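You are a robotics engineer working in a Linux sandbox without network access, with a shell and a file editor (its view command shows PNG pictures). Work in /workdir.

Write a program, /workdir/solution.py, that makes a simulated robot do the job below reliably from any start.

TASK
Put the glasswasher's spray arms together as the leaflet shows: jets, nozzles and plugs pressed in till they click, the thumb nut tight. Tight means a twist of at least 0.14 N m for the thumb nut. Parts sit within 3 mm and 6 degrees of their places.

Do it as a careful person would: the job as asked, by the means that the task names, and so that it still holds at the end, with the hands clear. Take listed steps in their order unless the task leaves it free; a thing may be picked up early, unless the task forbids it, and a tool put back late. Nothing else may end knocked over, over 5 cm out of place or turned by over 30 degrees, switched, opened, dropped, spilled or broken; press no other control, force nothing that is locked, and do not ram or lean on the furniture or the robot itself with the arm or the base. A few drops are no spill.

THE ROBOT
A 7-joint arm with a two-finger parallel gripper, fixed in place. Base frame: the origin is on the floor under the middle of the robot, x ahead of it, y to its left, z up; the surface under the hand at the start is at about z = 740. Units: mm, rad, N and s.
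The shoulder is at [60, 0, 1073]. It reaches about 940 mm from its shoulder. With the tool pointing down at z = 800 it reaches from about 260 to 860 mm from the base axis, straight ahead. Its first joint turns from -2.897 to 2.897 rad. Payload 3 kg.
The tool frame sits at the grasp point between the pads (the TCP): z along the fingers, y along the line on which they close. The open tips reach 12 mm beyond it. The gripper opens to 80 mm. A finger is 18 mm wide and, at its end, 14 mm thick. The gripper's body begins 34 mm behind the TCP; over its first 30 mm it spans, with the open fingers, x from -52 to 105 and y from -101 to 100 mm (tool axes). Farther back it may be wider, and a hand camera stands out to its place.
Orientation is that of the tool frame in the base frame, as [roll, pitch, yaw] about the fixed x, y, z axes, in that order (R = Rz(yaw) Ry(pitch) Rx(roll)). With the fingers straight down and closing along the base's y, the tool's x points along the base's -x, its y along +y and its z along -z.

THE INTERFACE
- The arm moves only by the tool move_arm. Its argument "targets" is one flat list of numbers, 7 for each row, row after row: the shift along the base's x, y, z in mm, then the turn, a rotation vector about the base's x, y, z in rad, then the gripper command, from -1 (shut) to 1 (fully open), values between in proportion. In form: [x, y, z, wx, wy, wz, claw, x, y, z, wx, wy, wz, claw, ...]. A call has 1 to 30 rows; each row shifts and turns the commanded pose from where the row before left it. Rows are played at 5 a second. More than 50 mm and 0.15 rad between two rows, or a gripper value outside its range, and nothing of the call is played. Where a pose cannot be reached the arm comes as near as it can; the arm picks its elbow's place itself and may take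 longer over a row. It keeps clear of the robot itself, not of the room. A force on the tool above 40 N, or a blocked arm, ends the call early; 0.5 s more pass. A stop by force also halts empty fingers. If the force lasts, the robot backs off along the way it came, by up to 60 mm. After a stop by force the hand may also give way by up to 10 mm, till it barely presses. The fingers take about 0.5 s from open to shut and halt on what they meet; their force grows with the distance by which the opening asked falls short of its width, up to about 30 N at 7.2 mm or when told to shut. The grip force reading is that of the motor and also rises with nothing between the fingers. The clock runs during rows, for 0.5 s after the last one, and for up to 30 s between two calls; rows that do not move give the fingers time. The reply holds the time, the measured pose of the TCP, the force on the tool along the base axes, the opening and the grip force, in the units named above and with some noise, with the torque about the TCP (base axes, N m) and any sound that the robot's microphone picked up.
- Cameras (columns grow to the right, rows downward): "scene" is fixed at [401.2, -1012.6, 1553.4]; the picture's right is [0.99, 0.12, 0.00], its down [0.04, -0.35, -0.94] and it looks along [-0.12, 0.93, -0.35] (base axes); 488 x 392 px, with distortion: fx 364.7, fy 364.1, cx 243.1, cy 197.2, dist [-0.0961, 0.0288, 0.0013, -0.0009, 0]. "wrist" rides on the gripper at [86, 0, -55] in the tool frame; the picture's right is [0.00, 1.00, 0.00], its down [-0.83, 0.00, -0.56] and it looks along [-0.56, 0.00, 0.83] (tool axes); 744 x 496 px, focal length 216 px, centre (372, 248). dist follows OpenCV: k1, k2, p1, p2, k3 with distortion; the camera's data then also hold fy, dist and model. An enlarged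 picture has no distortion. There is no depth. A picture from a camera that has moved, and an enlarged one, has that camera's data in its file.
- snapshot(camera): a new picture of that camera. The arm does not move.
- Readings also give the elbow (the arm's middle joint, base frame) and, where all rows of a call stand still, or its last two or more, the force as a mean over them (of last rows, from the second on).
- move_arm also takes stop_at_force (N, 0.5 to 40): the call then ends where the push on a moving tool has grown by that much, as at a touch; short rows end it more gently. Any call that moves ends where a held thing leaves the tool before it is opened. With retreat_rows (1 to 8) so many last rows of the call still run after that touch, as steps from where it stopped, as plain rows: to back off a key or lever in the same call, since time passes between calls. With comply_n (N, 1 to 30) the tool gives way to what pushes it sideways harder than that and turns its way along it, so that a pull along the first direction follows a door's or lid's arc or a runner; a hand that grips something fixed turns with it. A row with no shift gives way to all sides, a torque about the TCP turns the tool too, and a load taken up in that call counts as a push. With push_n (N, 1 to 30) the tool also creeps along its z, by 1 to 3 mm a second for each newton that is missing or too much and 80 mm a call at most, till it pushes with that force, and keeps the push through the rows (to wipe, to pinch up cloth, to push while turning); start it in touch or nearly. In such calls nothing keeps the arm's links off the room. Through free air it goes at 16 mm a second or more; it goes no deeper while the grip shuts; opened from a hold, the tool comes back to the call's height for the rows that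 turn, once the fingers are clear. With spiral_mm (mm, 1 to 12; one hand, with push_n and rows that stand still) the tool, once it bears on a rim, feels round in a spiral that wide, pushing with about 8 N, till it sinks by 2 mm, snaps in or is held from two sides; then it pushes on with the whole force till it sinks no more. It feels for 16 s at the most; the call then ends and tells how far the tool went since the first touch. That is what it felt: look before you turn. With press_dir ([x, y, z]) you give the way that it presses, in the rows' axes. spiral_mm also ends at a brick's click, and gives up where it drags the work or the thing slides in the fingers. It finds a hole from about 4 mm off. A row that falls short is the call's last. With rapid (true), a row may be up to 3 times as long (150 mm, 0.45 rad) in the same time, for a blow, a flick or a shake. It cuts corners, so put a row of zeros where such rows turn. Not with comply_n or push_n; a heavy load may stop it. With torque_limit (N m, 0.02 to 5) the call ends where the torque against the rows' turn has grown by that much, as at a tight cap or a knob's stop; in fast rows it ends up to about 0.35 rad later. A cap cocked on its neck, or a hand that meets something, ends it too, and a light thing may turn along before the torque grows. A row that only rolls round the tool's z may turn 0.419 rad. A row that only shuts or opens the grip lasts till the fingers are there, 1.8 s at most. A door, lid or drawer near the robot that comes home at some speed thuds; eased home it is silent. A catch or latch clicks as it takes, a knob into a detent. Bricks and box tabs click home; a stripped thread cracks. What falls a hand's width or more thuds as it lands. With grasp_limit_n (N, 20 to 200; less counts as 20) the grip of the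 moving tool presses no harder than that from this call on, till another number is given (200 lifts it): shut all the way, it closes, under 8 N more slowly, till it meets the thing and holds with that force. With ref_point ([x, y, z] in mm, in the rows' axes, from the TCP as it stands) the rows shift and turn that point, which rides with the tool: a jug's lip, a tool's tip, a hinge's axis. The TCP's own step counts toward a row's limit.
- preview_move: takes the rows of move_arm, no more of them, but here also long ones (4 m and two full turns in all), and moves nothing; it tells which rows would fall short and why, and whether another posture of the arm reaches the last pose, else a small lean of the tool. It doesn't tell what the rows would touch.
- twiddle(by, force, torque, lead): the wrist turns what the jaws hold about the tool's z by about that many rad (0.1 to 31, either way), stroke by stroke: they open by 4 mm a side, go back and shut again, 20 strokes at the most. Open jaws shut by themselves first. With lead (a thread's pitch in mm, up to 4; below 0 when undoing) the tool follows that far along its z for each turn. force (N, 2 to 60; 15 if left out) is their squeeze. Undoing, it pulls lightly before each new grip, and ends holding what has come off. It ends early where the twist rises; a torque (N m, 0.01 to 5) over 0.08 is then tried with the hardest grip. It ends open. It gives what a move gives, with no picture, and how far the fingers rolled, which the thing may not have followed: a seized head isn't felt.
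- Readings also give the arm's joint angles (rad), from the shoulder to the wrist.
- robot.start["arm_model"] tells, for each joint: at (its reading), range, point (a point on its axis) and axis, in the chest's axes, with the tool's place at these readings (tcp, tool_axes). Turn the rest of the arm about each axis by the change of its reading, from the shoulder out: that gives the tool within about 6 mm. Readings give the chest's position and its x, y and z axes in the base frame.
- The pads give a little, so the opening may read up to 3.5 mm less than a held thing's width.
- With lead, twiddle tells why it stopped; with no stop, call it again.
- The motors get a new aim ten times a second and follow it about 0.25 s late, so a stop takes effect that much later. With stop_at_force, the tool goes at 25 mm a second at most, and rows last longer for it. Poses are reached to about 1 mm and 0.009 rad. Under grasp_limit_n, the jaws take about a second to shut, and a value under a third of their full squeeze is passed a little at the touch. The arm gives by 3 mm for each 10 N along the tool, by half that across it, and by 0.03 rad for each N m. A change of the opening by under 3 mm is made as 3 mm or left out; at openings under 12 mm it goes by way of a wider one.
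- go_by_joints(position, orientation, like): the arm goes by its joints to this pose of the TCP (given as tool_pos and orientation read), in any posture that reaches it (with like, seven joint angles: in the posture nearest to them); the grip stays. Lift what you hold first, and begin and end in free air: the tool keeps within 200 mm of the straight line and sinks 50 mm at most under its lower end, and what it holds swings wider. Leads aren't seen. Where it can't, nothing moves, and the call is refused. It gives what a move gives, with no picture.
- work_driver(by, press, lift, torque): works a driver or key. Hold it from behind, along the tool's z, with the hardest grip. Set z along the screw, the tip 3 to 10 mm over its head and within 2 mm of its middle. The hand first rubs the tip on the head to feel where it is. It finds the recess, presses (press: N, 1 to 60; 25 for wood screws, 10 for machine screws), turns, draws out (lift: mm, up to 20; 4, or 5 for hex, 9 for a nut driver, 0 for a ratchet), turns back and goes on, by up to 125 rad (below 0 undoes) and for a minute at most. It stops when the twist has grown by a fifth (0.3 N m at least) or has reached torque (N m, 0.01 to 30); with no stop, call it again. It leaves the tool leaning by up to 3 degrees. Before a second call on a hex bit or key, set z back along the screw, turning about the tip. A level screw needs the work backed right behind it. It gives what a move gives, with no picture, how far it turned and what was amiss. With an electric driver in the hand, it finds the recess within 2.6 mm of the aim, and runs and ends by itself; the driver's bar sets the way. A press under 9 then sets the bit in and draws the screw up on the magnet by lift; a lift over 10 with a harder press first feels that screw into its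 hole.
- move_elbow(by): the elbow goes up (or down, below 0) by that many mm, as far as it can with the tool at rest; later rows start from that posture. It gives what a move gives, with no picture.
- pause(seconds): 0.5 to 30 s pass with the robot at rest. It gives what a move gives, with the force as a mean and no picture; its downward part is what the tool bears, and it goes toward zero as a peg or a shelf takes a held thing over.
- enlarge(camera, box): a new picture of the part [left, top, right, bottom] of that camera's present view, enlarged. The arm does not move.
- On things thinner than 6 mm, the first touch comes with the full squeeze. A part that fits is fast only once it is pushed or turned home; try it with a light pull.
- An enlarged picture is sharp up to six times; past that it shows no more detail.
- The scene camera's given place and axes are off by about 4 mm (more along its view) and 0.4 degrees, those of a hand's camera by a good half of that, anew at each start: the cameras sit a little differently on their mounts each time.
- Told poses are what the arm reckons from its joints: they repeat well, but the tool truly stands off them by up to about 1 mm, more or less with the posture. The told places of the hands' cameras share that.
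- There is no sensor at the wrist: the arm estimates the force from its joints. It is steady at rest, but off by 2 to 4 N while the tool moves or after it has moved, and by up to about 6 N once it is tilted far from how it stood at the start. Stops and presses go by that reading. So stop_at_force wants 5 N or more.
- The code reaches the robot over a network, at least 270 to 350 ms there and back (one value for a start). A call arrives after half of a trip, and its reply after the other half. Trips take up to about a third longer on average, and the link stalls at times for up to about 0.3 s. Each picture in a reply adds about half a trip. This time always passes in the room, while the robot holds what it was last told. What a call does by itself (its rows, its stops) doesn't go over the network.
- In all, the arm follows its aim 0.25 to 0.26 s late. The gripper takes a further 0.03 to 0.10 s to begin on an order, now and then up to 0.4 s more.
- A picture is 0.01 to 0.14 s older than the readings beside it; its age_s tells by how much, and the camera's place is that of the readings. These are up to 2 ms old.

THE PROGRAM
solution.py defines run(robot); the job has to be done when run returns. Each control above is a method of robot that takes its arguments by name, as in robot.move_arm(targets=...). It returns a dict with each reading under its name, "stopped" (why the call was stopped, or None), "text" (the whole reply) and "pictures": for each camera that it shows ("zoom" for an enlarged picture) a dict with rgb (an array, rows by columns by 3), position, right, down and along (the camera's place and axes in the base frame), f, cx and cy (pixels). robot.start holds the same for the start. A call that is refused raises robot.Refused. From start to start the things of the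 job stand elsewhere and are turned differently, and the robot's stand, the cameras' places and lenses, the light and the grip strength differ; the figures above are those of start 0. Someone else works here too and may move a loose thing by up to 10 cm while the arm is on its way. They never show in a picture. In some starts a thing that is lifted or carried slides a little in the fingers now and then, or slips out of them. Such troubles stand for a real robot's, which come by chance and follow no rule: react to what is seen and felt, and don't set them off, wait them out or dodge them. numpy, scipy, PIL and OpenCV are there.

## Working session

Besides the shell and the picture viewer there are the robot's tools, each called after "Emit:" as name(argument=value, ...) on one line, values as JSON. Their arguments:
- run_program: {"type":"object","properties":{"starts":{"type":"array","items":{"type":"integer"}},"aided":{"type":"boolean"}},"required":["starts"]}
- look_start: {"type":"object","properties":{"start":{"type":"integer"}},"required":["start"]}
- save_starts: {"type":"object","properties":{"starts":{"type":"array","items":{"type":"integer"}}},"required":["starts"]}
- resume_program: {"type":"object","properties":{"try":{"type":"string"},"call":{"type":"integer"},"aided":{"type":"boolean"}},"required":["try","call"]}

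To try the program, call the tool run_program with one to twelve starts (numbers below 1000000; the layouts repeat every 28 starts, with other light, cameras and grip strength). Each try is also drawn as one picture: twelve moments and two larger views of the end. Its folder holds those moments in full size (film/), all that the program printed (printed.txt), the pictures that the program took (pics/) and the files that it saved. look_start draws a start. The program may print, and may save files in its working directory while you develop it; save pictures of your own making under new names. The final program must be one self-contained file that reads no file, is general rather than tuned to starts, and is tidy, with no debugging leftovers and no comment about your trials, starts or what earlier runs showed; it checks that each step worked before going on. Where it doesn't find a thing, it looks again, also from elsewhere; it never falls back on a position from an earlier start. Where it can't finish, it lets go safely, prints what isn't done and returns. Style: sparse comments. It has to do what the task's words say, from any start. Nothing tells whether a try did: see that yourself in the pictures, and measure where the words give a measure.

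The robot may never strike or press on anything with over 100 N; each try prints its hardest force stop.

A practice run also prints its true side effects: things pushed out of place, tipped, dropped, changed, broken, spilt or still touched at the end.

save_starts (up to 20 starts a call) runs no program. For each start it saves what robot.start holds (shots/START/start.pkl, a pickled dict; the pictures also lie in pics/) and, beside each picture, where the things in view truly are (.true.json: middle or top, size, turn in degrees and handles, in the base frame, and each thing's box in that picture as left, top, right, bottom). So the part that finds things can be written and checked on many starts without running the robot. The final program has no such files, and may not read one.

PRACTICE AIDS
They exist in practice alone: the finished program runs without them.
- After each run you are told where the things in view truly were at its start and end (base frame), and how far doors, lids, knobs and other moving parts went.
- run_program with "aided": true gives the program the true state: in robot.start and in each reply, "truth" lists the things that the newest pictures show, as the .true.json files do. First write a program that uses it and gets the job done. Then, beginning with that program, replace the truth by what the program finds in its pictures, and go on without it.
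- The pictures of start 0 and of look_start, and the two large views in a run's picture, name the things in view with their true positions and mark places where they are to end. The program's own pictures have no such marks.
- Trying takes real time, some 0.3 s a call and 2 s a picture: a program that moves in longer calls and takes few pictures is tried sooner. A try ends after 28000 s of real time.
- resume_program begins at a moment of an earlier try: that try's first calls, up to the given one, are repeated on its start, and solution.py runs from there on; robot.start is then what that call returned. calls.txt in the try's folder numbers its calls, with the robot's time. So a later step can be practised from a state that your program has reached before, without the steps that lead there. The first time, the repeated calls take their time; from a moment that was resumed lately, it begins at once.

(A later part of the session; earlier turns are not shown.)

```bash
cd /workdir; cat src/60_hand.py src/70_find.py
```

```text
class GiveUp(Exception):
    """A step that cannot be finished."""


class Retry(Exception):
    """An attempt that failed and may be made afresh."""


def slack(things, probes, p, R, cap):
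    """Free room round points that ride with the tool, at each pose."""
    return distance_to(things, p[:, None] + probes @ R.transpose(0, 2, 1), cap).min(1)


def arm_slack(things, arm, q):
    p, R, joints, _ = arm.forward(q)
    wrist, elbow = joints[:, 5], joints[:, 3]
    balls = [p - depth * R[:, :, 2] for depth in (135, 180, 225)] + [wrist + k * (elbow - wrist) for k in (0, 0.25, 0.5)]
    return (distance_to(things, np.stack(balls, 1), 120.0) - [52, 54, 62, 75, 72, 72]).min(1)


class Hand:
    """The robot's moves and pictures, in poses of the base frame."""

    def __init__(self, robot):
        self.robot, self.arm, self.lens = robot, Kinematics(robot.start), Lens()
        self.claw, self.load, self.clicks, self.lost_at = 1.0, None, 0, None
        self.read(robot.start)

    def read(self, reply):
        self.pos = np.array(reply["tool_pos"], float)
        self.R = Rotation.from_euler("xyz", reply["orientation"]).as_matrix()
        self.q, self.force = np.array(reply["joint angles"], float), np.array(reply["force"], float)
        self.width, self.stopped, self.text = reply["width"], reply["stopped"], reply["text"]
        self.clicks += "heard:" in self.text and "snap" in self.text.split("heard:")[1]
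        if self.load and self.holds():
            self.lost_at = self.pos

    def play(self, shifts, turns=None, **options):
        turns = np.zeros((len(shifts), 3)) if turns is None else turns
        rows = np.column_stack([shifts, turns, np.full(len(shifts), self.claw)])
        self.read(self.robot.move_arm(targets=rows.ravel().tolist(), **options))

    def line(self, goal, R=None, step=45.0, **options):
        shift, turn = goal - self.pos, np.zeros(3) if R is None else rotvec(R @ self.R.T)
        count = int(np.clip(np.ceil(max(norm(shift) / step, norm(turn) / 0.14)), 1, 30))
        self.play(np.tile(shift / count, (count, 1)), np.tile(turn / count, (count, 1)), **options)

    def feel_to(self, goal, R=None, step=5.0, force=9.0, near=1.5, tries=2):
        """A slow move that ends at a touch which is felt on every try; tells whether it got there."""
        for _ in range(tries):
            self.line(goal, R, step, stop_at_force=force)
            if norm(goal - self.pos) < near:
                return True
        return False

    def rise(self, height):
        self.line(self.pos + height * UP, step=20.0)

    def aim_claw(self, opening):
        self.claw = float(np.clip(opening / 40 - 1, -1, 1))

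    def grip(self, opening):
        self.aim_claw(opening)
        self.play(np.zeros((1, 3)))

    def holds(self):
        return self.claw == -1 and self.width > 8

    def check_load(self):
        if not self.holds():
            raise Retry("the part slipped out")

    def carried(self):
        return self.load.moved(self.pos, self.R)

    def body(self):
        return Thing(fingers(self.width), self.pos, self.R)

    def room(self, things, q):
        """The least free room of arm, hand and load at each posture."""
        p, R = self.arm.forward(q)[:2]
        tips = skin(fingers(max(self.width, 40 * self.claw + 40)).blocks, 9.0)
        rooms = [slack(things, probes, p, R, 30.0) for probes in (tips, HAND_SKIN)]
        if self.load:
            rooms.append(slack(things, self.load.world(skin(self.load.shape.blocks, 9.0)), p, R, 30.0))
        return np.min([*rooms, arm_slack(things, self.arm, q), self.arm.own_room(q) + 30], 0)

    def swing(self, q):
        """Goes by the joints to a posture, in legs short enough to keep near the straight line."""
        start = self.q
        for legs in range(1, 6):
            marks = np.linspace(start, q[0], 8 * legs + 1)
            path = self.arm.forward(marks)[0]
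            chords = np.linspace(path[:-1:8], path[8::8], 8, endpoint=False, axis=1).reshape(-1, 3)
            floor = np.repeat(np.minimum(path[:-1:8, 2], path[8::8, 2]), 8)
            if norm(chords - path[:-1]).max() < 150 and (floor - path[:-1, 2]).max() < 35:
                break
        for mark in marks[8::8]:
            p, R = (x[0] for x in self.arm.forward(mark)[:2])
            try:
                self.read(self.robot.go_by_joints(position=p.tolist(), like=mark.tolist(),
                                                  orientation=Rotation.from_matrix(R).as_euler("xyz").tolist()))
            except self.robot.Refused:
                self.trace(mark)
            if self.stopped or norm(p - self.pos) > 8:
                raise Retry("stopped on the way")

    def trace(self, q):
        """Goes to a posture by rows that follow the path of the joints."""
        count = int(np.abs(q - self.q).max() / 0.025) + 2
        p, R = self.arm.forward(np.linspace(self.q, q, count + 1))[:2]
        shifts, turns = np.diff(p, axis=0), rotvec(R[1:] @ R[:-1].transpose(0, 2, 1))
        for first in range(0, count, 30):
            self.play(shifts[first:first + 30], turns[first:first + 30])
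            if self.stopped:
                return

    def travel(self, things, p, R, like=None):
        """Goes to a pose in free air, over whatever lies between."""
        goal, reached = self.arm.postures(p[None], R[None]) if like is None else self.arm.solve(p[None], R[None], like)
        if not reached[0]:
            raise Retry("pose out of reach")
        ends, frames, seeds = np.array([self.pos, p]), np.array([self.R, R]), np.array([self.q, goal[0]])
        for height in (0, *np.arange(ends[:, 2].min() + 20, 1260, 25)):
            tops = np.column_stack([ends[:, :2], np.maximum(ends[:, 2], height)])
            q, reached = self.arm.solve(tops, frames, seeds, 10)
            marks = int(np.abs(q[1] - q[0]).max() / 0.06 + norm(p - self.pos) / 20) + 3
            if reached.all() and self.room(things, np.linspace(*q, marks)).min() > 16:
                break
        else:
            raise Retry("no free way")
        if tops[0, 2] > self.pos[2]:
            self.rise(tops[0, 2] - self.pos[2])
        self.swing(q[1:])
        if tops[1, 2] > p[2] + 60:
            self.line(p + 50 * UP, R, 12.0)
        if tops[1, 2] > p[2] and not self.feel_to(p, R, force=12.0, near=5.0):
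            raise Retry("stopped on the way down")

    def look(self, points=None, at_load=False):
        """A picture of the whole view, or enlarged round the points; what the hand hides is masked."""
        if points is None:
            picture = self.robot.snapshot(camera="wrist")["pictures"]["wrist"]
        else:
            local = ((points - self.pos) @ self.R - CAMERA_AT) @ CAMERA_AXES
            uv = np.clip([372, 248] + 216 * local[:, :2] / np.maximum(local[:, 2:], 10), 0, [744, 430])
            half = np.clip(np.max(np.ptp(uv, axis=0) / [3, 2]) + 3, 41.5, 248) * np.array([1.5, 1])
            middle = np.clip((uv.min(0) + uv.max(0)) / 2, half, [744, 496] - half)
            picture = self.robot.enlarge(camera="wrist", box=np.r_[middle - half, middle + half].tolist())["pictures"]["zoom"]
        view = View(picture, self.lens)
        view.hide([self.body(), Thing(HAND_FRONT, self.pos, self.R)], 1.2)
        if self.load and not at_load:
            view.hide([self.carried()], 2.0)
        return view


def sight_pose(target, yaw, slant, distance):
    """The tool pose from which the camera sees the target, slant rad off the vertical toward yaw."""
    R = tool_frame(yaw, 0.3 - slant)
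    return target - distance * (heading(yaw) * np.sin(slant) - UP * np.cos(slant)) - R @ CAMERA_AT, R


def balance(view, pixels):
    """Sets the colour gains so that these neutral pixels come out as a grey of 1."""
    view.lens.gain = (1 / np.maximum(np.median(pixels.reshape(-1, 3), axis=0), 1)).astype(np.float32)
    view.maps.clear()


def correlate(field, grid, points, weights, yaw):
    """The weighted sum of the field under a pattern of points, for every place of the pattern."""
    cells = np.rint(points[:, :2] @ rot_z(yaw - grid.yaw)[:2, :2].T / grid.step).astype(int)
    half = np.abs(cells).max(0) + 1
    kernel = np.zeros(2 * half[::-1] + 1, np.float32)
    np.add.at(kernel, (cells[:, 1] + half[1], cells[:, 0] + half[0]), weights)
    return cv2.filter2D(field.astype(np.float32), -1, kernel, borderType=cv2.BORDER_CONSTANT)


def peaks(scores, count, apart):
    """The best places in a stack of score maps, as (score, layer, cell)."""
    best, layer, found = scores.max(0), scores.argmax(0), []
    for _ in range(count):
        row, column = np.unravel_index(best.argmax(), best.shape)
        found.append((best[row, column], layer[row, column], (column, row)))
        cv2.circle(best, (int(column), int(row)), int(apart), -9.0, -1)
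    return found


def colour_field(views, name, grid, z):
    free = [view.flatten("free", grid, z) for view in views]
    total = sum(np.minimum(view.flatten(name, grid, z), 1) * f for view, f in zip(views, free))
    return total / np.maximum(sum(free), min(2, len(views)))


def edge_field(views, grid, z):
    """Edge directions on the plane z as doubled angles, averaged over the views."""
    total, seen = np.zeros((2, *grid.shape), np.float32), 0
    for view in views:
        image = np.log(view.flatten("rgb", grid, z) + 0.2)
        free = cv2.erode(view.flatten("free", grid, z), np.ones((3, 3), np.uint8)) > 0.99
        gx, gy = cv2.Sobel(image, -1, 1, 0), cv2.Sobel(image, -1, 0, 1)
        total += np.stack([(gx * gx - gy * gy).sum(2), 2 * (gx * gy).sum(2)]) * free / ((gx * gx + gy * gy).sum(2) + 0.3)
        seen = seen + free
    return [cv2.GaussianBlur(part / np.maximum(seen, min(2, len(views))), (0, 0), 0.7) for part in total]


def edge_scores(shape, views, grid, z, yaws):
    """How well the shape's upper edges lie on picture edges, at every place and yaw."""
    edges = shape.edges[shape.creases | (shape.edges[:, 3, 2] > 0.99)]
    heights = np.round(edges[:, 0, 2] / 2) * 2
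    scores = np.zeros((len(yaws), *grid.shape), np.float32)
    for height in np.unique(heights):
        points, tangents = edges[heights == height, 0], edges[heights == height, 1]
        if len(points) > 0.1 * len(edges):
            cos, sin = edge_field(views, grid, z + points[:, 2].mean())
            for score, yaw in zip(scores, yaws):
                twice = 2 * (bearing(tangents) + yaw - grid.yaw)
                score -= correlate(cos, grid, points, np.cos(twice), yaw) + correlate(sin, grid, points, np.sin(twice), yaw)
    return scores / len(edges)


def find_trays(view, foot):
    grid, yaws = Grid(foot, 1150, 7.0), np.radians(np.arange(0, 180, 4))
    green = colour_field([view], "green", grid, TRAY_Z + 4)
    rim = TRAY.edges[TRAY.edges[:, 0, 2] > 0]
    points = np.vstack([rim[:, 0] - 9 * rim[:, 2], rim[:, 0] + 14 * rim[:, 2]])
    scores = np.array([correlate(green, grid, points, np.repeat([1, -1], len(rim)) / len(rim), yaw) for yaw in yaws])
    trays = []
    for score, layer, cell in peaks(scores, 2, 220 / grid.step):
        pos, yaw = grid.world(cell, TABLE_Z), yaws[layer]
        if score > 0.55 and 250 < norm((pos - foot)[:2]) < 1000:
            trays.append(Thing(TRAY, pos, rot_z(yaw + np.pi * (heading(yaw + np.pi / 2) @ (pos - foot) < 0))))
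            trays[-1].support = score
    return trays


def ring_tone(thing, views):
    """The share of a ring's top face that shows its colour."""
    shape, shares = thing.shape, []
    points = thing.world(heading(np.arange(16) * np.pi / 8) * (shape.radius + shape.bore) / 2 + shape.high * UP)
    for view in views:
        shares += list(view.sample(shape.colour, view.project(points))[view.sees(points), 0].clip(0, 1))
    return np.mean(shares) if shares else 0.0


def find_level(shape, views, grid, heights, yaws=(0.0,), others=(), count=3):
    """The best match of an upright shape that rests near one of the heights, or None."""
    scores = np.concatenate([edge_scores(shape, views, grid, z, yaws) for z in heights])
    if shape.colour:
        face = heading(np.arange(24) * np.pi / 12) * (shape.radius + shape.bore) / 2
        tones = [correlate(colour_field(views, shape.colour, grid, z + shape.high), grid, face, 1 / 24, 0.0) for z in heights]
        scores = (np.maximum(scores, 0) + 0.1) * ramp(np.array(tones), 0.05, 0.55)
    found = []
    for _, layer, cell in peaks(scores, count, 12 / grid.step):
        thing = Thing(shape, grid.world(cell, heights[layer // len(yaws)]), rot_z(yaws[layer % len(yaws)]))
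        fit(thing, views, (5, 3, 2, 1.5, 1), level(10, 3, 0.1 if len(yaws) > 1 else 1e-5), others)
        if shape.colour:
            gap = distance_to(others, thing.world(skin(shape.blocks, 6.0)), 9.0).min()
            thing.support *= ramp(ring_tone(thing, views), 0.1, 0.7) * (-7 < gap < 6)
        found.append(thing)
    best = max(found, key=lambda thing: thing.support)
    return best if best.support > 0.3 else None


def find_leaflet(views, middle, yaw):
    """The leaning card, from the bright foot line nearest the front."""
    grid, yaws = Grid(middle, (420, 260), 3.0, yaw), yaw + np.radians(np.arange(-20, 21, 1.5))
    foot = np.outer(np.linspace(-208, 208, 120), [1.0, 0.0])
    steps = []
    for view in views:
        light = cv2.dilate(np.log(view.flatten("grey", grid, TABLE_Z + 2) + 0.2), np.ones((2, 2), np.uint8))
        free = cv2.erode(view.flatten("free", grid, TABLE_Z + 2), np.ones((13, 3), np.uint8)) > 0.99
        front = np.roll(ndimage.median_filter(light, (7, 1)), 5, 0)
        behind = np.roll(ndimage.median_filter(light, (5, 1)), -3, 0)
        green = cv2.dilate(view.flatten("green", grid, TABLE_Z + 2), np.ones((9, 3), np.uint8))
        steps.append(np.where(free, np.clip((behind - front) / 0.25, -1, 1) * (1 - green), np.nan))
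    field = np.nan_to_num(np.fmin.reduce(steps))
    ends = np.outer(np.r_[-250:-220:3, 220:250:3], [1.0, 0.0])
    weights = np.r_[np.ones(len(foot)), -np.ones(len(ends))] / len(foot)
    scores = np.array([correlate(field, grid, np.vstack([foot, ends]), weights, y) for y in yaws])
    score, layer, cell = peaks(ndimage.uniform_filter1d(scores, 3, 1), 1, 1)[0]
    if score > 0.4:
        return Thing(LEAFLET, grid.world(cell, TABLE_Z), rot_z(yaws[layer]) @ rot([np.pi / 2 - LEAFLET_LEAN, 0, 0]))
    return None


def find_heaps(views, grid):
    """Large blue patches, such as a cloth, as tall blocks."""
    blue = (colour_field(views, "blue", grid, TABLE_Z + 25) > 0.3).astype(np.uint8)
    blue = cv2.morphologyEx(blue, cv2.MORPH_OPEN, np.ones((int(55 / grid.step),) * 2, np.uint8))
    heaps = []
    for contour in cv2.findContours(blue, cv2.RETR_EXTERNAL, cv2.CHAIN_APPROX_SIMPLE)[0]:
        corner, size = np.reshape(cv2.boundingRect(contour), (2, 2))
        shape = Shape().block(size * grid.step / 2 + 15, 30, 0, 170)
        heaps.append(Thing(shape, grid.world(corner + size / 2, TABLE_Z), grid.axes))
    return heaps


FREE_POSE = np.array([8.0, 8.0, 8.0, 0.6, 0.6, 0.6])
START_AXES = np.vstack([heading(np.arange(n) * 2 * np.pi / n + tilt) * np.sin(tilt) + UP * np.cos(tilt)
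                        for n, tilt in ((6, 0.7), (8, np.pi / 2), (5, 2.4))])


def fit_any_way(shape, middle, views, others):
    """The likeliest resting pose of a push-fit part whose head lies about middle."""
    coarse = Window(shape, middle, views, others, 2.0)
    rough = [coarse.fit(Thing(shape, middle - 5 * axis, frame_about(axis)), 4, FREE_POSE) for axis in START_AXES]
    rough.sort(key=lambda part: -part.support)
    middle, probes, trials = head_middle(rough[0]), skin(shape.blocks, 3.0), []
    window = Window(shape, middle, views, others, 1.0)

    def judge(part, solids, bonus):
        gap = abs(distance_to(solids, part.world(probes), 9.0).min()) if solids else 0.0
        trials.append((np.log(1 - min(part.support, 0.999)) - bonus + 0.12 * max(gap - 1.2, 0), part))

    for part in rough[:4]:
        judge(window.fit(part, 6, FREE_POSE), [TABLE, *others], 0.0)
    for floor in (TABLE_Z, TRAY_Z, TRAY_Z + 7, RACK_Z):
        for axis, rise in ((UP, STEM), (-UP, shape.high)):
            if abs(floor + rise + 6 * axis[2] - middle[2]) < 9:
                part = Thing(shape, at_height(middle, floor + rise), frame_about(axis))
                judge(window.fit(part, 4, level(8, 0.15)), [TABLE, *others], 0.45)
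    for rack in (thing for thing in others if thing.shape is RACK):
        for hole in rack.world(RACK.holes):
            if norm(hole + 7 * UP - middle) < 9:
                judge(window.fit(Thing(shape, hole), 3, level(1.5, 0.15)), [], 0.5)
    return min(trials, key=lambda trial: trial[0])[1]


def nearby(things, point, reach=50.0):
    return [thing for thing in things if thing is not TABLE and thing.distance(point) < reach]


def find_push_fits(shape, views, grid, others, count, top=44.0):
    """Parts of one colour, from where the views agree on that colour; the other things are left out."""
    heights = TABLE_Z + np.arange(2, top, 3.0)
    volume = np.array([colour_field(views, shape.colour, grid, z) for z in heights]) ** 2
    volume = ndimage.uniform_filter(volume, [3, *[int(1.3 * shape.radius / grid.step)] * 2], mode="constant")
    volume -= ndimage.uniform_filter(volume.max(0), int(70 / grid.step))
    solids, found = [thing for thing in others if thing.shape not in (TRAY, RACK, TABLE.shape, HUB, *ARMS)], []

    def estimate(middle, rest):
        shown, near = [view for view in views if view.sees(middle)], nearby(others + rest, middle)
        part = fit_any_way(shape, middle, shown, near)
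        probes, part.views = part.world(np.vstack([skin(shape.blocks, 3.0), 5 * UP])), shown
        rests = distance_to([TABLE, *near], probes, 9.0).min() < 4
        part.support *= len(shown) > 1 and rests and distance_to(solids + rest, probes, 1.0).min() > -3.5
        return part

    for score, layer, cell in peaks(volume, count + 14, 1.5 * shape.radius / grid.step):
        middle = grid.world(cell, heights[layer])
        sure = sum(part.support > 0.9 for part in found)
        if score > 0.1 and sure < count and len(found) < count + 2 and distance_to(solids + found, middle, 5.0) > 3:
            found += [part for part in [estimate(middle, found)] if part.support > 0.45]
    for k, part in enumerate(found):
        rest = found[:k] + found[k + 1:]
        if nearby(rest, head_middle(part), 32):
            found[k] = estimate(head_middle(part), rest)
    return sorted((part for part in found if part.support > 0.7), key=lambda part: -part.support)[:count]
```

```bash
cd /workdir; cat src/75_plan.py src/80_bench.py
```

```text
SPINS = rot_z(np.radians(np.arange(0, 360, 12)))
HALF_TURNS = rot_z(np.array([0, np.pi]))
HOVER = 65.0
TILTS = np.radians([0, 12, -12, 24, -24, 33, 39, -33, 45, -39, -45, 52, -52, 60, -60, 68, 76, 84, 90])


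def own_frame(part):
    """The thing's frame; a round part's is spun till its y is level."""
    return part.R if part.shape in ARMS else frame_about(part.axis) @ rot_z(np.pi / 2)


def side_grip(shape, tilt, cost, spread=9):
    """The ways to pinch a round part's side with the hand at one tilt to its axis."""
    turn, (low, high) = tool_frame(0.0, tilt), shape.band
    spots = np.array([[x, 0, z] for x in np.arange(-spread, spread + 1, 3.0) for z in np.arange(-1, 15.1, 1.5)])
    line = spots[:, None] + np.linspace(-0.5, 0.5, 31)[:, None] * (high - low) * turn[2]
    touch = ((np.abs(line[..., 0]) < 7.8) & (line[..., 2] < 11)).mean(1) * (high - low)
    costs = ramp(touch, 11, 4) ** 2 + 0.025 * np.abs(spots[:, 0]) + 0.004 * spots[:, 2]
    return SimpleNamespace(turn=turn, places=((low + high) / 2 * UP - spots @ turn.T)[touch > 4], costs=costs[touch > 4],
                           width=2 * shape.radius, cost=cost, spins=SPINS, true=True)


def bar_grip(yaw, tilt, along, heights, width):
    return SimpleNamespace(turn=tool_frame(yaw, tilt), places=np.array([[along, 0, z] for z in heights]), width=width,
                           costs=0.1 * np.arange(len(heights)), cost=2 * abs(tilt) + 0.025 * abs(along),
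                           spins=HALF_TURNS, true=True)


def tilt_cost(tilt):
    """A lowered camera sees the seat edge-on, so such tilts are dear."""
    return 0.7 * abs(tilt) + 0.15 * (tilt < 0) + 4.5 * max(-tilt - 0.35, 0)


def fitting_grips(shape):
    """Grips with which a thing can be put in its place, the handiest first."""
    if shape is WASH_ARM:
        return [bar_grip(yaw, tilt, 0, (55, 57), 22.0) for tilt in (0, -0.2, 0.3, -0.4, 0.5, 0.7) for yaw in (np.pi / 2, 0)]
    if shape is RINSE_ARM:
        return [bar_grip(0, tilt, along, (15.5, 17.5), 22.0 if along else 40.0)
                for tilt in (0, -0.2, 0.3, -0.45, 0.55) for along in (0, 33, -33, 50, -50)]
    if shape is NUT:
        return [side_grip(shape, 0.0, 0.0, 0)]
    return sorted((side_grip(shape, tilt, tilt_cost(tilt)) for tilt in TILTS), key=lambda grip: grip.cost)


def grabs(part):
    """Pinches of a push-fit part from above, across any two spots of it that friction will hold."""
    profile = np.array(part.shape.profile, float)
    section = np.linspace(profile[:-1], profile[1:], 6).reshape(-1, 1, 2)
    outline = (section[..., :1] * heading(np.arange(36) * np.pi / 18) + section[..., 1:] * UP).reshape(-1, 3)
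    spots = np.array([[x, 0, z] for x in np.arange(-9, 9.1, 1.5) for z in np.arange(4, 14, 1.2)])
    grips = []
    for tilt in (0, 0.3, -0.3, 0.6):
        for turn in own_frame(part).T @ tool_frame(np.radians(np.arange(0, 360, 6)), tilt):
            points = outline @ turn
            ends = points[:, 1].min(), points[:, 1].max()
            zones = [points[np.abs(points[:, 1] - end) < 0.6] for end in ends]
            first, second = (zone.mean(0) for zone in zones)
            middle, skew = (first + second) / 2, np.arccos(unit(second - first)[1])
            pads = [spots[:, None] + zone - middle for zone in zones]
            margin = np.min([np.minimum(9 - np.abs(pad[..., 0]), 12 - pad[..., 2]).max(1) for pad in pads], 0)
            costs = ramp(margin, 5, 1) ** 2 + ramp(spots[:, 2], 8, 13) ** 2 + ramp(np.abs(spots[:, 0]), 3, 10) ** 2
            if skew < 0.55:
                grips.append(SimpleNamespace(turn=turn, places=(middle - spots[margin > 1.2]) @ turn.T, costs=costs[margin > 1.2],
                                             width=ends[1] - ends[0], cost=0.5 + 4 * skew ** 2 + abs(tilt),
                                             spins=np.eye(3)[None], true=False))
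    return sorted(grips, key=lambda grip: grip.cost)


def goal_set(origins, frames, costs, lifts, seats=None):
    """Poses in which a thing may be let go, from one of several heights above them."""
    count = len(frames)
    return SimpleNamespace(origins=np.broadcast_to(origins, (count, 3)), frames=np.array(frames),
                           costs=np.broadcast_to(costs, count), lifts=lifts, seats=seats or [None] * count)


class Planner:
    """Chooses the hand's poses for taking and placing; it shuns those that have failed."""

    def __init__(self, arm):
        self.arm, self.failed = arm, []

    def rate(self, things, origins, frames, turn, places, width, margin=6.0):
        """The cost of the hand's pose for each place of a grip and each frame of the thing, and the postures."""
        arm, R, p = self.arm, frames @ turn, origins + (frames @ places.T).transpose(2, 0, 1)
        crowd, strain, q = np.zeros(p.shape[:2]), np.zeros(len(R)), np.zeros((len(R), 7))
        crowd[:, (R[:, 2, 2] > 0.05) | (np.abs(R[:, 2, 1]) > 0.3)] = np.inf

        def check(probes, rise, least, ample):
            k, s = np.nonzero(np.isfinite(crowd))
            if len(k):
                room = slack(things, probes, p[k, s] + rise * UP, R[s], ample)
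                crowd[k, s] = np.maximum(crowd[k, s], np.where(room < least, np.inf, 1.5 * ramp(room, ample, least) ** 2))

        wide = fingers(width + margin).blocks
        check(skin(wide, 30.0), 0, 0.7, 3.0)
        check(HAND_SKIN[::9], 0, 3.0, 12.0)
        live = np.flatnonzero(np.isfinite(crowd).any(0))
        if not len(live):
            return crowd, q
        middle = p[:, live].mean(0)
        q[live], reached = arm.postures(middle, R[live])
        above, lifted = arm.solve(middle + HOVER * UP, R[live], q[live], 10)
        limit, poise = np.minimum(arm.ease(q[live]), arm.ease(above))
        room = arm_slack(things, arm, q[live])
        strain[live] = (ramp(limit, 0.4, 0.08) ** 2 + 1.5 * ramp(poise, 0.16, 0.04) ** 2 + ramp(room, 40, 8) ** 2
                        + 0.3 * (1 + R[live, 2, 2]) + 2 * np.abs(R[live, 2, 1]) + 0.02 * np.abs(q[live, 6]))
        crowd[:, live[~(reached & lifted & (limit > 0.07) & (poise > 0.035) & (room > 6))]] = np.inf
        check(skin(wide, 3.5), 0, 0.7, 3.0)
        check(skin(fingers(width).blocks[[0, 3]], 3.5), 0, 0.7, 3.0)
        check(HAND_SKIN, 0, 3.0, 12.0)
        for rise in (8, 20, 40):
            check(skin(wide, 6.0), rise, 0.7, 3.0)
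        for rise in (35, 70):
            check(HAND_SKIN[::2], rise, 3.0, 12.0)
        for pos, frame in self.failed:
            crowd += 0.8 * (norm(p - pos) < 8) * ((R * frame).sum((1, 2)) > 2.93)
        return crowd + strain, q

    def move(self, things, part, grips, goals, bound=np.inf):
        """The cheapest way to take a thing and bring it to one of the goals, or None."""
        best, own = None, own_frame(part)
        for grip in grips:
            if grip.cost + goals.costs.min() + 0.2 > bound or not len(grip.places):
                continue
            frames = own @ grip.spins
            take, take_q = self.rate(things, part.pos, frames, grip.turn, grip.places, grip.width)
            so_far = grip.cost + grip.costs + take.min(1)
            chosen = np.argsort(so_far)[:10]
            for lift, lift_cost in goals.lifts:
                chosen = chosen[so_far[chosen] + lift_cost + goals.costs.min() < bound]
                if not len(chosen):
                    break
                put, put_q = self.rate(things, goals.origins + lift * UP, goals.frames, grip.turn, grip.places[chosen], grip.width)
                total = so_far[chosen, None] + put + goals.costs + lift_cost
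                row, goal = np.unravel_index(total.argmin(), total.shape)
                if total[row, goal] < bound:
                    k, bound = chosen[row], total[row, goal]
                    spin = take[k].argmin()
                    best = SimpleNamespace(
                        cost=bound, part=part, grip=grip, lift=lift, seat=goals.seats[goal],
                        take_at=part.R.T @ frames[spin] @ grip.places[k], take_turn=part.R.T @ frames[spin] @ grip.turn,
                        take_q=take_q[spin], put_q=put_q[goal], held=Thing(part.shape, -grip.places[k] @ grip.turn, grip.turn.T),
                        target=Thing(part.shape, goals.origins[goal], goals.frames[goal]))
        return best

    def shun(self, plan):
        R = plan.target.R @ plan.held.R.T
        self.failed += [(plan.part.world(plan.take_at), plan.part.R @ plan.take_turn), (plan.target.pos - R @ plan.held.pos, R)]


TOUR = ((0.0, 0.5, 430), (-1.4, 0.5, 420), (-1.4, -0.4, 200), (1.6, -0.4, 200), (1.6, 0.5, 420), (3.0, 0.3, 430))
SCAN = ((0.0, 0.65), (-1.4, 0.6), (1.5, 0.6), (0.1, -0.35), (2.9, 0.45))


def box(middle, half, yaw=0.0, height=40.0):
    return Thing(Shape().block(half, 0, 0, height), at_height(middle, TABLE_Z), rot_z(yaw))


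class Bench:
    """What is known about the things on the table, and the looking that keeps it up to date."""

    def __init__(self, hand):
        self.hand, self.foot = hand, at_height(hand.arm.shoulder, 0)
        self.fixtures, self.trays, self.rack = [TABLE], [], None
        self.loose, self.wanted, self.missed_at = [], dict(KIT), None
        self.stand, self.mounted = None, []

    def placed(self, part):
        return part.moved(self.stand.pos, self.stand.R)

    def things(self, *but):
        every = self.fixtures + self.loose + [self.placed(part) for part in self.mounted]
        return [thing for thing in every if thing not in but]

    def add_mounted(self, part):
        self.mounted.append(part)
        # The two arms have play between them, so only the upper one is followed.
        below = (WASH_ARM, JET, PLUG) if any(part.shape is RINSE_ARM for part in self.mounted) else ()
        self.stand.shape = merged([part for part in self.mounted if part.shape not in below])

    def all_of(self, shape):
        return [thing for thing in self.loose if thing.shape is shape]

    def missing(self, shape):
        return self.wanted[shape] - len(self.all_of(shape))

    def go_to_see(self, middle, yaw, slant, distance, obstacles=()):
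        """Takes the camera to about that viewpoint, or to one near it that the arm can reach."""
        for lean, scale in ((0, 1), (0, 0.88), (-0.15, 1), (-0.15, 0.8), (0.15, 0.85)):
            pose = sight_pose(middle, bearing(middle - self.foot) + yaw, slant + lean, distance * scale)
            try:
                self.hand.travel([*self.things(), *obstacles], *pose)
                return True
            except Retry:
                continue
        return False

    def find_both_trays(self):
        """Wide pictures from high up till two trays are seen side by side."""
        hand, trays, views = self.hand, [], []
        first = bearing(hand.pos - self.foot)
        ways = [way for way in first + 0.55 * np.arange(-6, 7) if abs(way) < 2.8]
        while ways:
            lead = bearing(trays[0].pos - self.foot) if trays else first
            way = ways.pop(int(np.argmin(np.abs(np.array(ways) - lead - 0.1))))
            try:
                hand.travel([TABLE], self.foot + 420 * heading(way) + 1240 * UP, tool_frame(way, 0.05))
            except Retry:
                continue
            views.append(hand.look())
            balance(views[-1], views[-1].raw[465:])
            trays = sorted(trays + find_trays(views[-1], self.foot), key=lambda tray: -tray.support)
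            for one, other in itertools.combinations(trays, 2):
                if 300 < norm(one.pos - other.pos) < 800 and abs(wrap(one.yaw - other.yaw)) < 0.5:
                    return views[-1], sorted([one, other], key=lambda tray: wrap(bearing(tray.pos - self.foot) - way))
        raise GiveUp("the two trays were not found")

    def survey(self):
        hand = self.hand
        wide, (parts_tray, arms_tray) = self.find_both_trays()
        between, yaw, back = (parts_tray.pos + arms_tray.pos) / 2, parts_tray.yaw, parts_tray.R[:, 1]
        wides, centres, hub, leaflet = [wide], [], None, None
        for middle, turn in (((between + arms_tray.pos) / 2, 0.0), (between, -0.7), (between, 0.7)):
            if not (hub and leaflet) and self.go_to_see(middle, turn, 0.3, 540):
                wides.append(hand.look())
                centres.append(hand.look(box(between + 110 * back, 260, yaw).corners()))
                hub = find_level(HUB, centres + wides, Grid(between, 300, 2.5, yaw), [TABLE_Z])
                leaflet = find_leaflet(centres + wides, between + 220 * back + 100 * parts_tray.R[:, 0], yaw)
        if not hub:
            raise GiveUp("the hub was not found")
        arm_views = [hand.look(box(arms_tray.pos, (150, 190), arms_tray.yaw).corners()), *wides]
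        self.stand = hub
        self.add_mounted(Thing(HUB, np.zeros(3)))
        self.fixtures += [leaflet] * bool(leaflet) + find_heaps(wides, Grid(between + 200 * back, (700, 450), 6, yaw))
        rack = find_level(RACK, wides, Grid(parts_tray.pos, (170, 220), 3, yaw), [RACK_Z], yaw + np.radians(range(-10, 11, 2)))
        far, near, holes = [], [], rack.pos if rack else parts_tray.world(RACK_IN_TRAY)
        for turn, slant, distance in TOUR:
            if distance > 300 and self.go_to_see(parts_tray.pos, turn, slant, distance):
                far.append(hand.look(box(parts_tray.pos, (205, 250), yaw).corners()))
            elif distance < 300 and self.go_to_see(holes, turn, slant, distance):
                near.append(hand.look(box(holes, (130, 100), yaw).corners()))
        yaws = yaw + np.radians(np.r_[-10:11:2, 170:191:2])
        racks = (find_level(RACK, [view], Grid(parts_tray.pos, (170, 220), 2, yaw), [RACK_Z], yaws) for view in far)
        self.rack = next(filter(None, racks), None)
        if not self.rack:
            raise GiveUp("the rack was not found")
        calibrate(hand.lens, far + near, self.rack, [])
        for view in centres + arm_views:
            view.mount(hand.lens.error)
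        square = rot_z(yaw + wrap(self.rack.yaw - yaw, np.pi))
        self.trays = [fit(Thing(TRAY, self.rack.pos - square @ RACK_IN_TRAY, square), far + near, (3, 2, 1), level(1, spin=0.01)),
                      fit(arms_tray, arm_views, (12, 8, 5, 3, 2), level(15, spin=0.1))]
        self.fixtures += [self.rack, *self.trays]
        self.stand = find_level(self.stand.shape, centres, Grid(hub.pos, 110, 2), [TABLE_Z]) or hub
        self.gather(arm_views, box(arms_tray.pos, (200, 240), arms_tray.yaw), ARMS)
        self.gather(far + near, box(parts_tray.pos, (290, 320), yaw), [shape for shape in KIT if shape not in ARMS])
        for shape in KIT:
            self.search(shape)

    def gather(self, views, area, shapes, top=44.0):
        """Finds afresh the loose things of these shapes in an area."""
        half = area.shape.blocks[0, 3:5]
        self.loose = [thing for thing in self.loose
                      if thing.shape not in shapes or (np.abs(area.local(thing.pos)[:2]) > half - 15).any()]
        for shape in shapes:
            if self.missing(shape) <= 0 or not views:
                continue
            others = self.things()
            if shape.profile:
                found = find_push_fits(shape, views, Grid(area.pos, half, 2, area.yaw), others, self.missing(shape), top)
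            elif shape in ARMS:
                found = [find_level(shape, views, Grid(area.pos, half + 120, 2.5, area.yaw), [TRAY_Z - 2],
                                    np.radians(np.arange(0, 180, 1.5)), others)]
            else:
                found = [find_level(shape, views, Grid(area.pos, half + 25, 1.5, area.yaw), [TABLE_Z, TRAY_Z, RACK_Z],
                                    others=others, count=5)]
            self.loose += [thing for thing in found if thing and thing.support > 0.45]

    def scan(self, middle, half, shapes=None):
        """Looks at an area from several sides and finds afresh what lies in it."""
        area, views = box(middle, half), []
        for turn, slant in SCAN:
            if len(views) < 4 and self.go_to_see(area.pos + 12 * UP, turn, slant, 120 + 1.15 * half):
                views.append(self.hand.look(area.corners()))
        if len(views) > 1:
            self.follow_rack(views, area.pos, half + 30)
            self.gather(views, area, shapes or [shape for shape in KIT if shape not in ARMS], 125.0 if shapes else 44.0)

    def rescan(self, thing, half):
        self.scan(thing.pos, *((260, [thing.shape]) if thing.shape in ARMS else (half,)))

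    def search(self, shape):
        """Looks over the table till no thing of this shape is missing."""
        places = [(self.missed_at, 170)] * (self.missed_at is not None)
        places += [(tray.pos + along * tray.R[:, 1], 200) for tray in self.trays[::-1 if shape in ARMS else 1] for along in (-90, 90)]
        places.insert(-2, (self.stand.pos, 230))
        for middle, half in places:
            if self.missing(shape) > 0:
                known, self.loose = self.loose, self.loose[:]
                self.scan(middle, half, [shape])
                self.loose += [thing for thing in known if thing not in self.loose and self.missing(shape) > 0
                               and all(norm(thing.pos - other.pos) > 15 for other in self.loose)]

    def follow_rack(self, views, point, reach):
        if self.rack.distance(point) < reach:
            others = [thing for thing in self.loose if self.rack.distance(thing.pos) < 60]
            trial = fit(self.rack.copy(), views, (4, 2.5, 1.5, 1), level(3, spin=0.02), others)
            if trial.support > 0.55:
                tray = self.trays[0]
                tray.pos, tray.R = trial.world(self.rack.local(tray.pos)), trial.R @ self.rack.R.T @ tray.R
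                self.rack.pos, self.rack.R = trial.pos, trial.R

    def follow_loose(self, part, views):
        """Brings a loose thing's pose up to date from close pictures; False where it isn't as believed."""
        shape, others = part.shape, nearby(self.things(part), part.pos, 170 if part.shape in ARMS else 60)
        if shape.profile:
            lean = 1e-5 if abs(part.axis[2]) > 0.99999 else 0.06
            trial = Window(shape, head_middle(part), views, others, 0.7).fit(part.copy(), 6, level(2, 0.4, lean, lean))
            good = trial.support > 0.75
        else:
            trial = fit(part.copy(), views, (5, 3, 2, 1.5, 1, 1), level(5, 0.7, 0.04 if shape in ARMS else 1e-5), others)
            good = trial.support > 0.5
        if good:
            part.pos, part.R, part.support = trial.pos, trial.R, trial.support
        return good

    def follow_stand(self, views, others=()):
        """Brings the pose of the hub, and of what is on it, up to date from close pictures."""
        turning = any(part.shape is WASH_ARM for part in self.mounted)
        stand, best = self.stand, None
        for turn in (0, 0.07, -0.07, 0.15, -0.15) if turning else (0,):
            trial = Thing(stand.shape, stand.pos, rot_z(stand.yaw + turn))
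            fit(trial, views, (5, 3, 2, 1.5, 1, 0.8), level(4, 1.0, 0.1 if turning else 1e-5, 0.003), others)
            best = trial if best is None or trial.support > best.support else best
            if best.support > 0.6:
                break
        if best.support > 0.42:
            self.stand = best
        return best.support > 0.42

    def find_stand(self):
        """Finds the hub afresh after it has been moved or turned."""
        turning = any(part.shape is WASH_ARM for part in self.mounted)
        yaws = self.stand.yaw + (np.radians(np.arange(-90, 90, 2)) if turning else np.zeros(1))
        views, area = [], box(self.stand.pos, 210, height=130)
        for turn in (0.0, -1.3, 1.3):
            aside = 140 * heading(bearing(area.pos - self.foot) + turn + np.pi / 2) * bool(self.hand.load)
            if self.go_to_see(area.pos + aside + 70 * UP, turn, 0.4, 380):
                views.append(self.hand.look(area.corners()))
                found = find_level(self.stand.shape, views, Grid(area.pos, 290, 2.5), [TABLE_Z], yaws, count=5)
                if found and found.support > 0.45:
                    self.stand = found
                    return
        raise Retry("the hub was not found")
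```

```bash
cd /workdir; cat src/85_choose.py
```

```text
PUSH_FIT_LIFTS = ((1.0, 0.0), (3.0, 0.15), (4.5, 0.45))
RING_LIFTS = ((0.7, 0.0), (5.0, 0.15), (11.0, 0.35), (22.0, 0.9), (35.0, 1.6), (52.0, 2.4))
GROUND_LIFTS = ((0.8, 0.0), (3.0, 0.4))


def seats(shape):
    """The places of a kind of part, in the frame of the hub with the wash arm along x."""
    if shape in STACK:
        return [Thing(shape, STACK[shape] * UP, rot_z(np.pi / 2 * (shape is RINSE_ARM)))]
    bar = seats(RINSE_ARM if shape is NOZZLE else WASH_ARM)[0]
    return [Thing(shape, bar.world([along, 0, bar.shape.deck])) for along, size in bar.shape.holes.items()
            if 0 < size - shape.stem < 1]


def resting(shape, spot, frames):
    """Where the origin of a part lies when it touches the ground at a spot."""
    return spot - np.outer((np.array(frames)[:, 2] @ skin(shape.blocks, 3.0).T).min(1), UP)


class Chooser:
    """Decides which part goes where next."""

    def __init__(self, bench):
        self.bench, self.planner = bench, Planner(bench.hand.arm)

    def wash_arm_turns(self):
        """Ways to lay the wash arm, dearer where holes would be hard to reach or loose parts covered."""
        bench, yaws = self.bench, np.radians(np.arange(0, 360, 10))
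        spots = bench.stand.pos + np.stack([heading(yaws + k * np.pi / 2) * (125 if k % 2 else 139) for k in range(4)], 1)
        radius = norm((spots - bench.foot)[..., :2])
        costs = (2 * ramp(radius, 700, 820) ** 2 + ramp(radius, 430, 330) ** 2).sum(1)
        costs += ramp(distance_to(bench.fixtures, spots + 90 * UP, 130), 85, 30).sum(1)
        for thing in (thing for thing in bench.loose if thing.shape not in ARMS):
            along, across = np.abs(np.einsum("kij,i->jk", rot_z(yaws), thing.pos - bench.stand.pos)[:2])
            costs += 2 * ramp(np.hypot(np.maximum(along - 156, 0), across), 110, 35) ** 2
            if thing.shape in (NOZZLE, WASHER, NUT):
                costs += ramp(np.hypot(np.maximum(across - 142, 0), along), 110, 35) ** 2
        return rot_z(yaws), costs - costs.min()

    def seat_goals(self, shape, free):
        stand = self.bench.stand
        if shape is WASH_ARM:
            frames, costs = self.wash_arm_turns()
            return goal_set(stand.world(free[0].pos), frames, costs, ((1.0, 0.0), (3.5, 0.2)), free * len(frames))
        spins = HALF_TURNS if shape is RINSE_ARM else SPINS
        origins = np.repeat([stand.world(seat.pos) for seat in free], len(spins), 0)
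        frames = np.concatenate([rot_z(stand.yaw + seat.yaw) @ spins for seat in free])
        lifts = PUSH_FIT_LIFTS if shape.profile else RING_LIFTS[:1 if shape is NUT else 3 if shape in ARMS else None]
        costs = 0.005 * norm((origins - stand.pos)[:, :2])
        return goal_set(origins, frames, costs - costs.min(), lifts, [seat for seat in free for _ in spins])

    def rack_goals(self, shape):
        """The empty holes of the rack in which a part of this shape can be stood up."""
        holes = self.bench.rack.world(RACK.holes[(RACK.bores > shape.stem) & (RACK.bores < shape.radius - 1.5)])
        holes = holes[distance_to(self.bench.loose, holes + 5 * UP, 30.0) > shape.radius + 3]
        if len(holes):
            return goal_set(np.repeat(holes, len(SPINS), 0), np.tile(SPINS, (len(holes), 1, 1)), 0.0, PUSH_FIT_LIFTS)
        return None

    def free_spots(self, part):
        """The roomiest places on the trays and between them, as points on the ground."""
        bench = self.bench
        corners = np.vstack([tray.world([[x, y, 0] for x in (-95, 95) for y in (-140, 140)]) for tray in bench.trays])
        outline = cv2.convexHull(corners[:, :2].astype(np.float32))
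        grid = Grid(corners.mean(0), 520, 20.0)
        points = grid.world(np.argwhere(np.ones(grid.shape)), TABLE_Z)
        points = points[[cv2.pointPolygonTest(outline, tuple(point[:2]), False) > 0 for point in points]]
        points[distance_to(bench.trays, points + 2 * UP, 1.0) < 0, 2] = TRAY_Z
        rims = np.min([np.abs((np.abs(tray.local(points)[:, :2]) - [125, 170]).max(1)) for tray in bench.trays], 0)
        others = [thing for thing in bench.things(part, TABLE) if thing.shape is not TRAY]
        room = np.min([distance_to(others, points + rise * UP, 150.0) for rise in (8, 55, 95)], 0)
        scores = np.minimum(np.minimum(room, 45 + rims), 110) - 0.15 * np.abs(norm((points - bench.foot)[:, :2]) - 560)
        scores -= 0.05 * norm(points - part.pos)
        scores[(rims < 35) | (room < 35)] = -np.inf
        spots = []
        while len(spots) < 3 and np.isfinite(scores.max()):
            spots.append(points[scores.argmax()])
            scores[norm(points - spots[-1]) < 90] = -np.inf
        return spots

    def straight(self, part, goals):
        return self.planner.move(self.bench.things(part), part, fitting_grips(part.shape), goals)

    def aside(self, part, goals=None):
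        """A plan to lay a part in a free spot, from where it can go on to the goals."""
        shape, things, move = part.shape, self.bench.things(part), self.planner.move
        leans = np.radians([90, 97, 104, 110, 82] if shape.profile else [0])
        onward_grips = [side_grip(shape, tilt, tilt_cost(tilt) - 0.9 * bool(shape.profile))
                        for tilt in np.radians([76, 68, -45] if shape.profile else [0, 39])]
        for spot in self.free_spots(part):
            yaws, costs = np.radians(np.arange(0, 360, 30)), np.zeros(12)
            if goals:
                frames = rot_z(yaws if shape.profile else np.zeros(1)) @ rot([0, leans[0], 0])
                onward = [move(things, Thing(shape, origin, frame), onward_grips[:1 if shape is NUT else 3], goals)
                          for origin, frame in zip(resting(shape, spot, frames), frames)]
                costs += [0.5 * plan.cost if plan else np.inf for plan in onward]
            yaws, costs = yaws[np.isfinite(costs)], costs[np.isfinite(costs)]
            if not len(yaws):
                continue
            frames = [rot_z(yaw) @ rot([0, lean, 0]) @ half for yaw in yaws for lean in leans for half in HALF_TURNS]
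            laid = goal_set(resting(shape, spot, frames), frames,
                            np.add.outer(costs, 2.5 * np.abs(leans - leans[0])).repeat(2), GROUND_LIFTS)
            plan = move(things, part, [side_grip(shape, tilt, 0.0) for tilt in np.radians(np.arange(-180, 180, 7.5))], laid)
            if shape.profile and (not goals or abs(part.axis[2]) < 0.7):
                frames = rot_z(yaws - bearing(part.axis)) @ own_frame(part)
                as_it_is = goal_set(resting(shape, spot, frames), frames, costs, GROUND_LIFTS)
                plan = move(things, part, grabs(part), as_it_is, plan.cost if plan else np.inf) or plan
            if plan:
                return plan
        return None

    def good_moves(self, parts, goals):
        """Plans with the cost up to which each is taken at once; awkward parts go while there is room."""
        fallen = [part for part in parts if part.axis[2] < 0.9]
        for part in fallen:
            yield self.straight(part, goals), 3.2
        for part in fallen:
            yield self.aside(part, goals), 4.0
        for part in parts[len(fallen):]:
            yield self.straight(part, goals), 3.5

    def last_resorts(self, parts, goals):
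        bench, shape = self.bench, parts[0].shape
        if shape not in ARMS:
            for part in (part for part in parts if part.axis[2] >= 0.9):
                yield self.aside(part, goals)
        for part in parts:
            if shape.profile and not self.in_the_open(part):
                yield self.aside(part)
        holes = shape.profile and self.rack_goals(shape)
        for part in (part for part in parts if holes and part.axis[2] < 0.9):
            yield self.straight(part, holes) or self.aside(part, holes)
        for reach in (35, 70, 120):
            for blocker in nearby([thing for thing in bench.loose if thing.shape not in ARMS], parts[0].pos, reach):
                yield blocker not in parts and self.aside(blocker)

    def in_the_open(self, part):
        return any(norm(spot - part.pos) < 50 for spot in self.free_spots(part))

    def choose(self, shape, free):
        """The best next move toward getting one more part of this shape into a free seat."""
        bench, goals, best = self.bench, self.seat_goals(shape, free), None
        parts = sorted((thing for thing in bench.loose if thing.shape is shape),
                       key=lambda thing: (thing.axis[2] >= 0.9, -norm(thing.pos - bench.foot)))
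        for plan, limit in self.good_moves(parts, goals):
            if plan and plan.cost < limit:
                return plan
            best = plan if plan and (not best or plan.cost < best.cost) else best
        return best or next(filter(None, self.last_resorts(parts, goals)), None)
```

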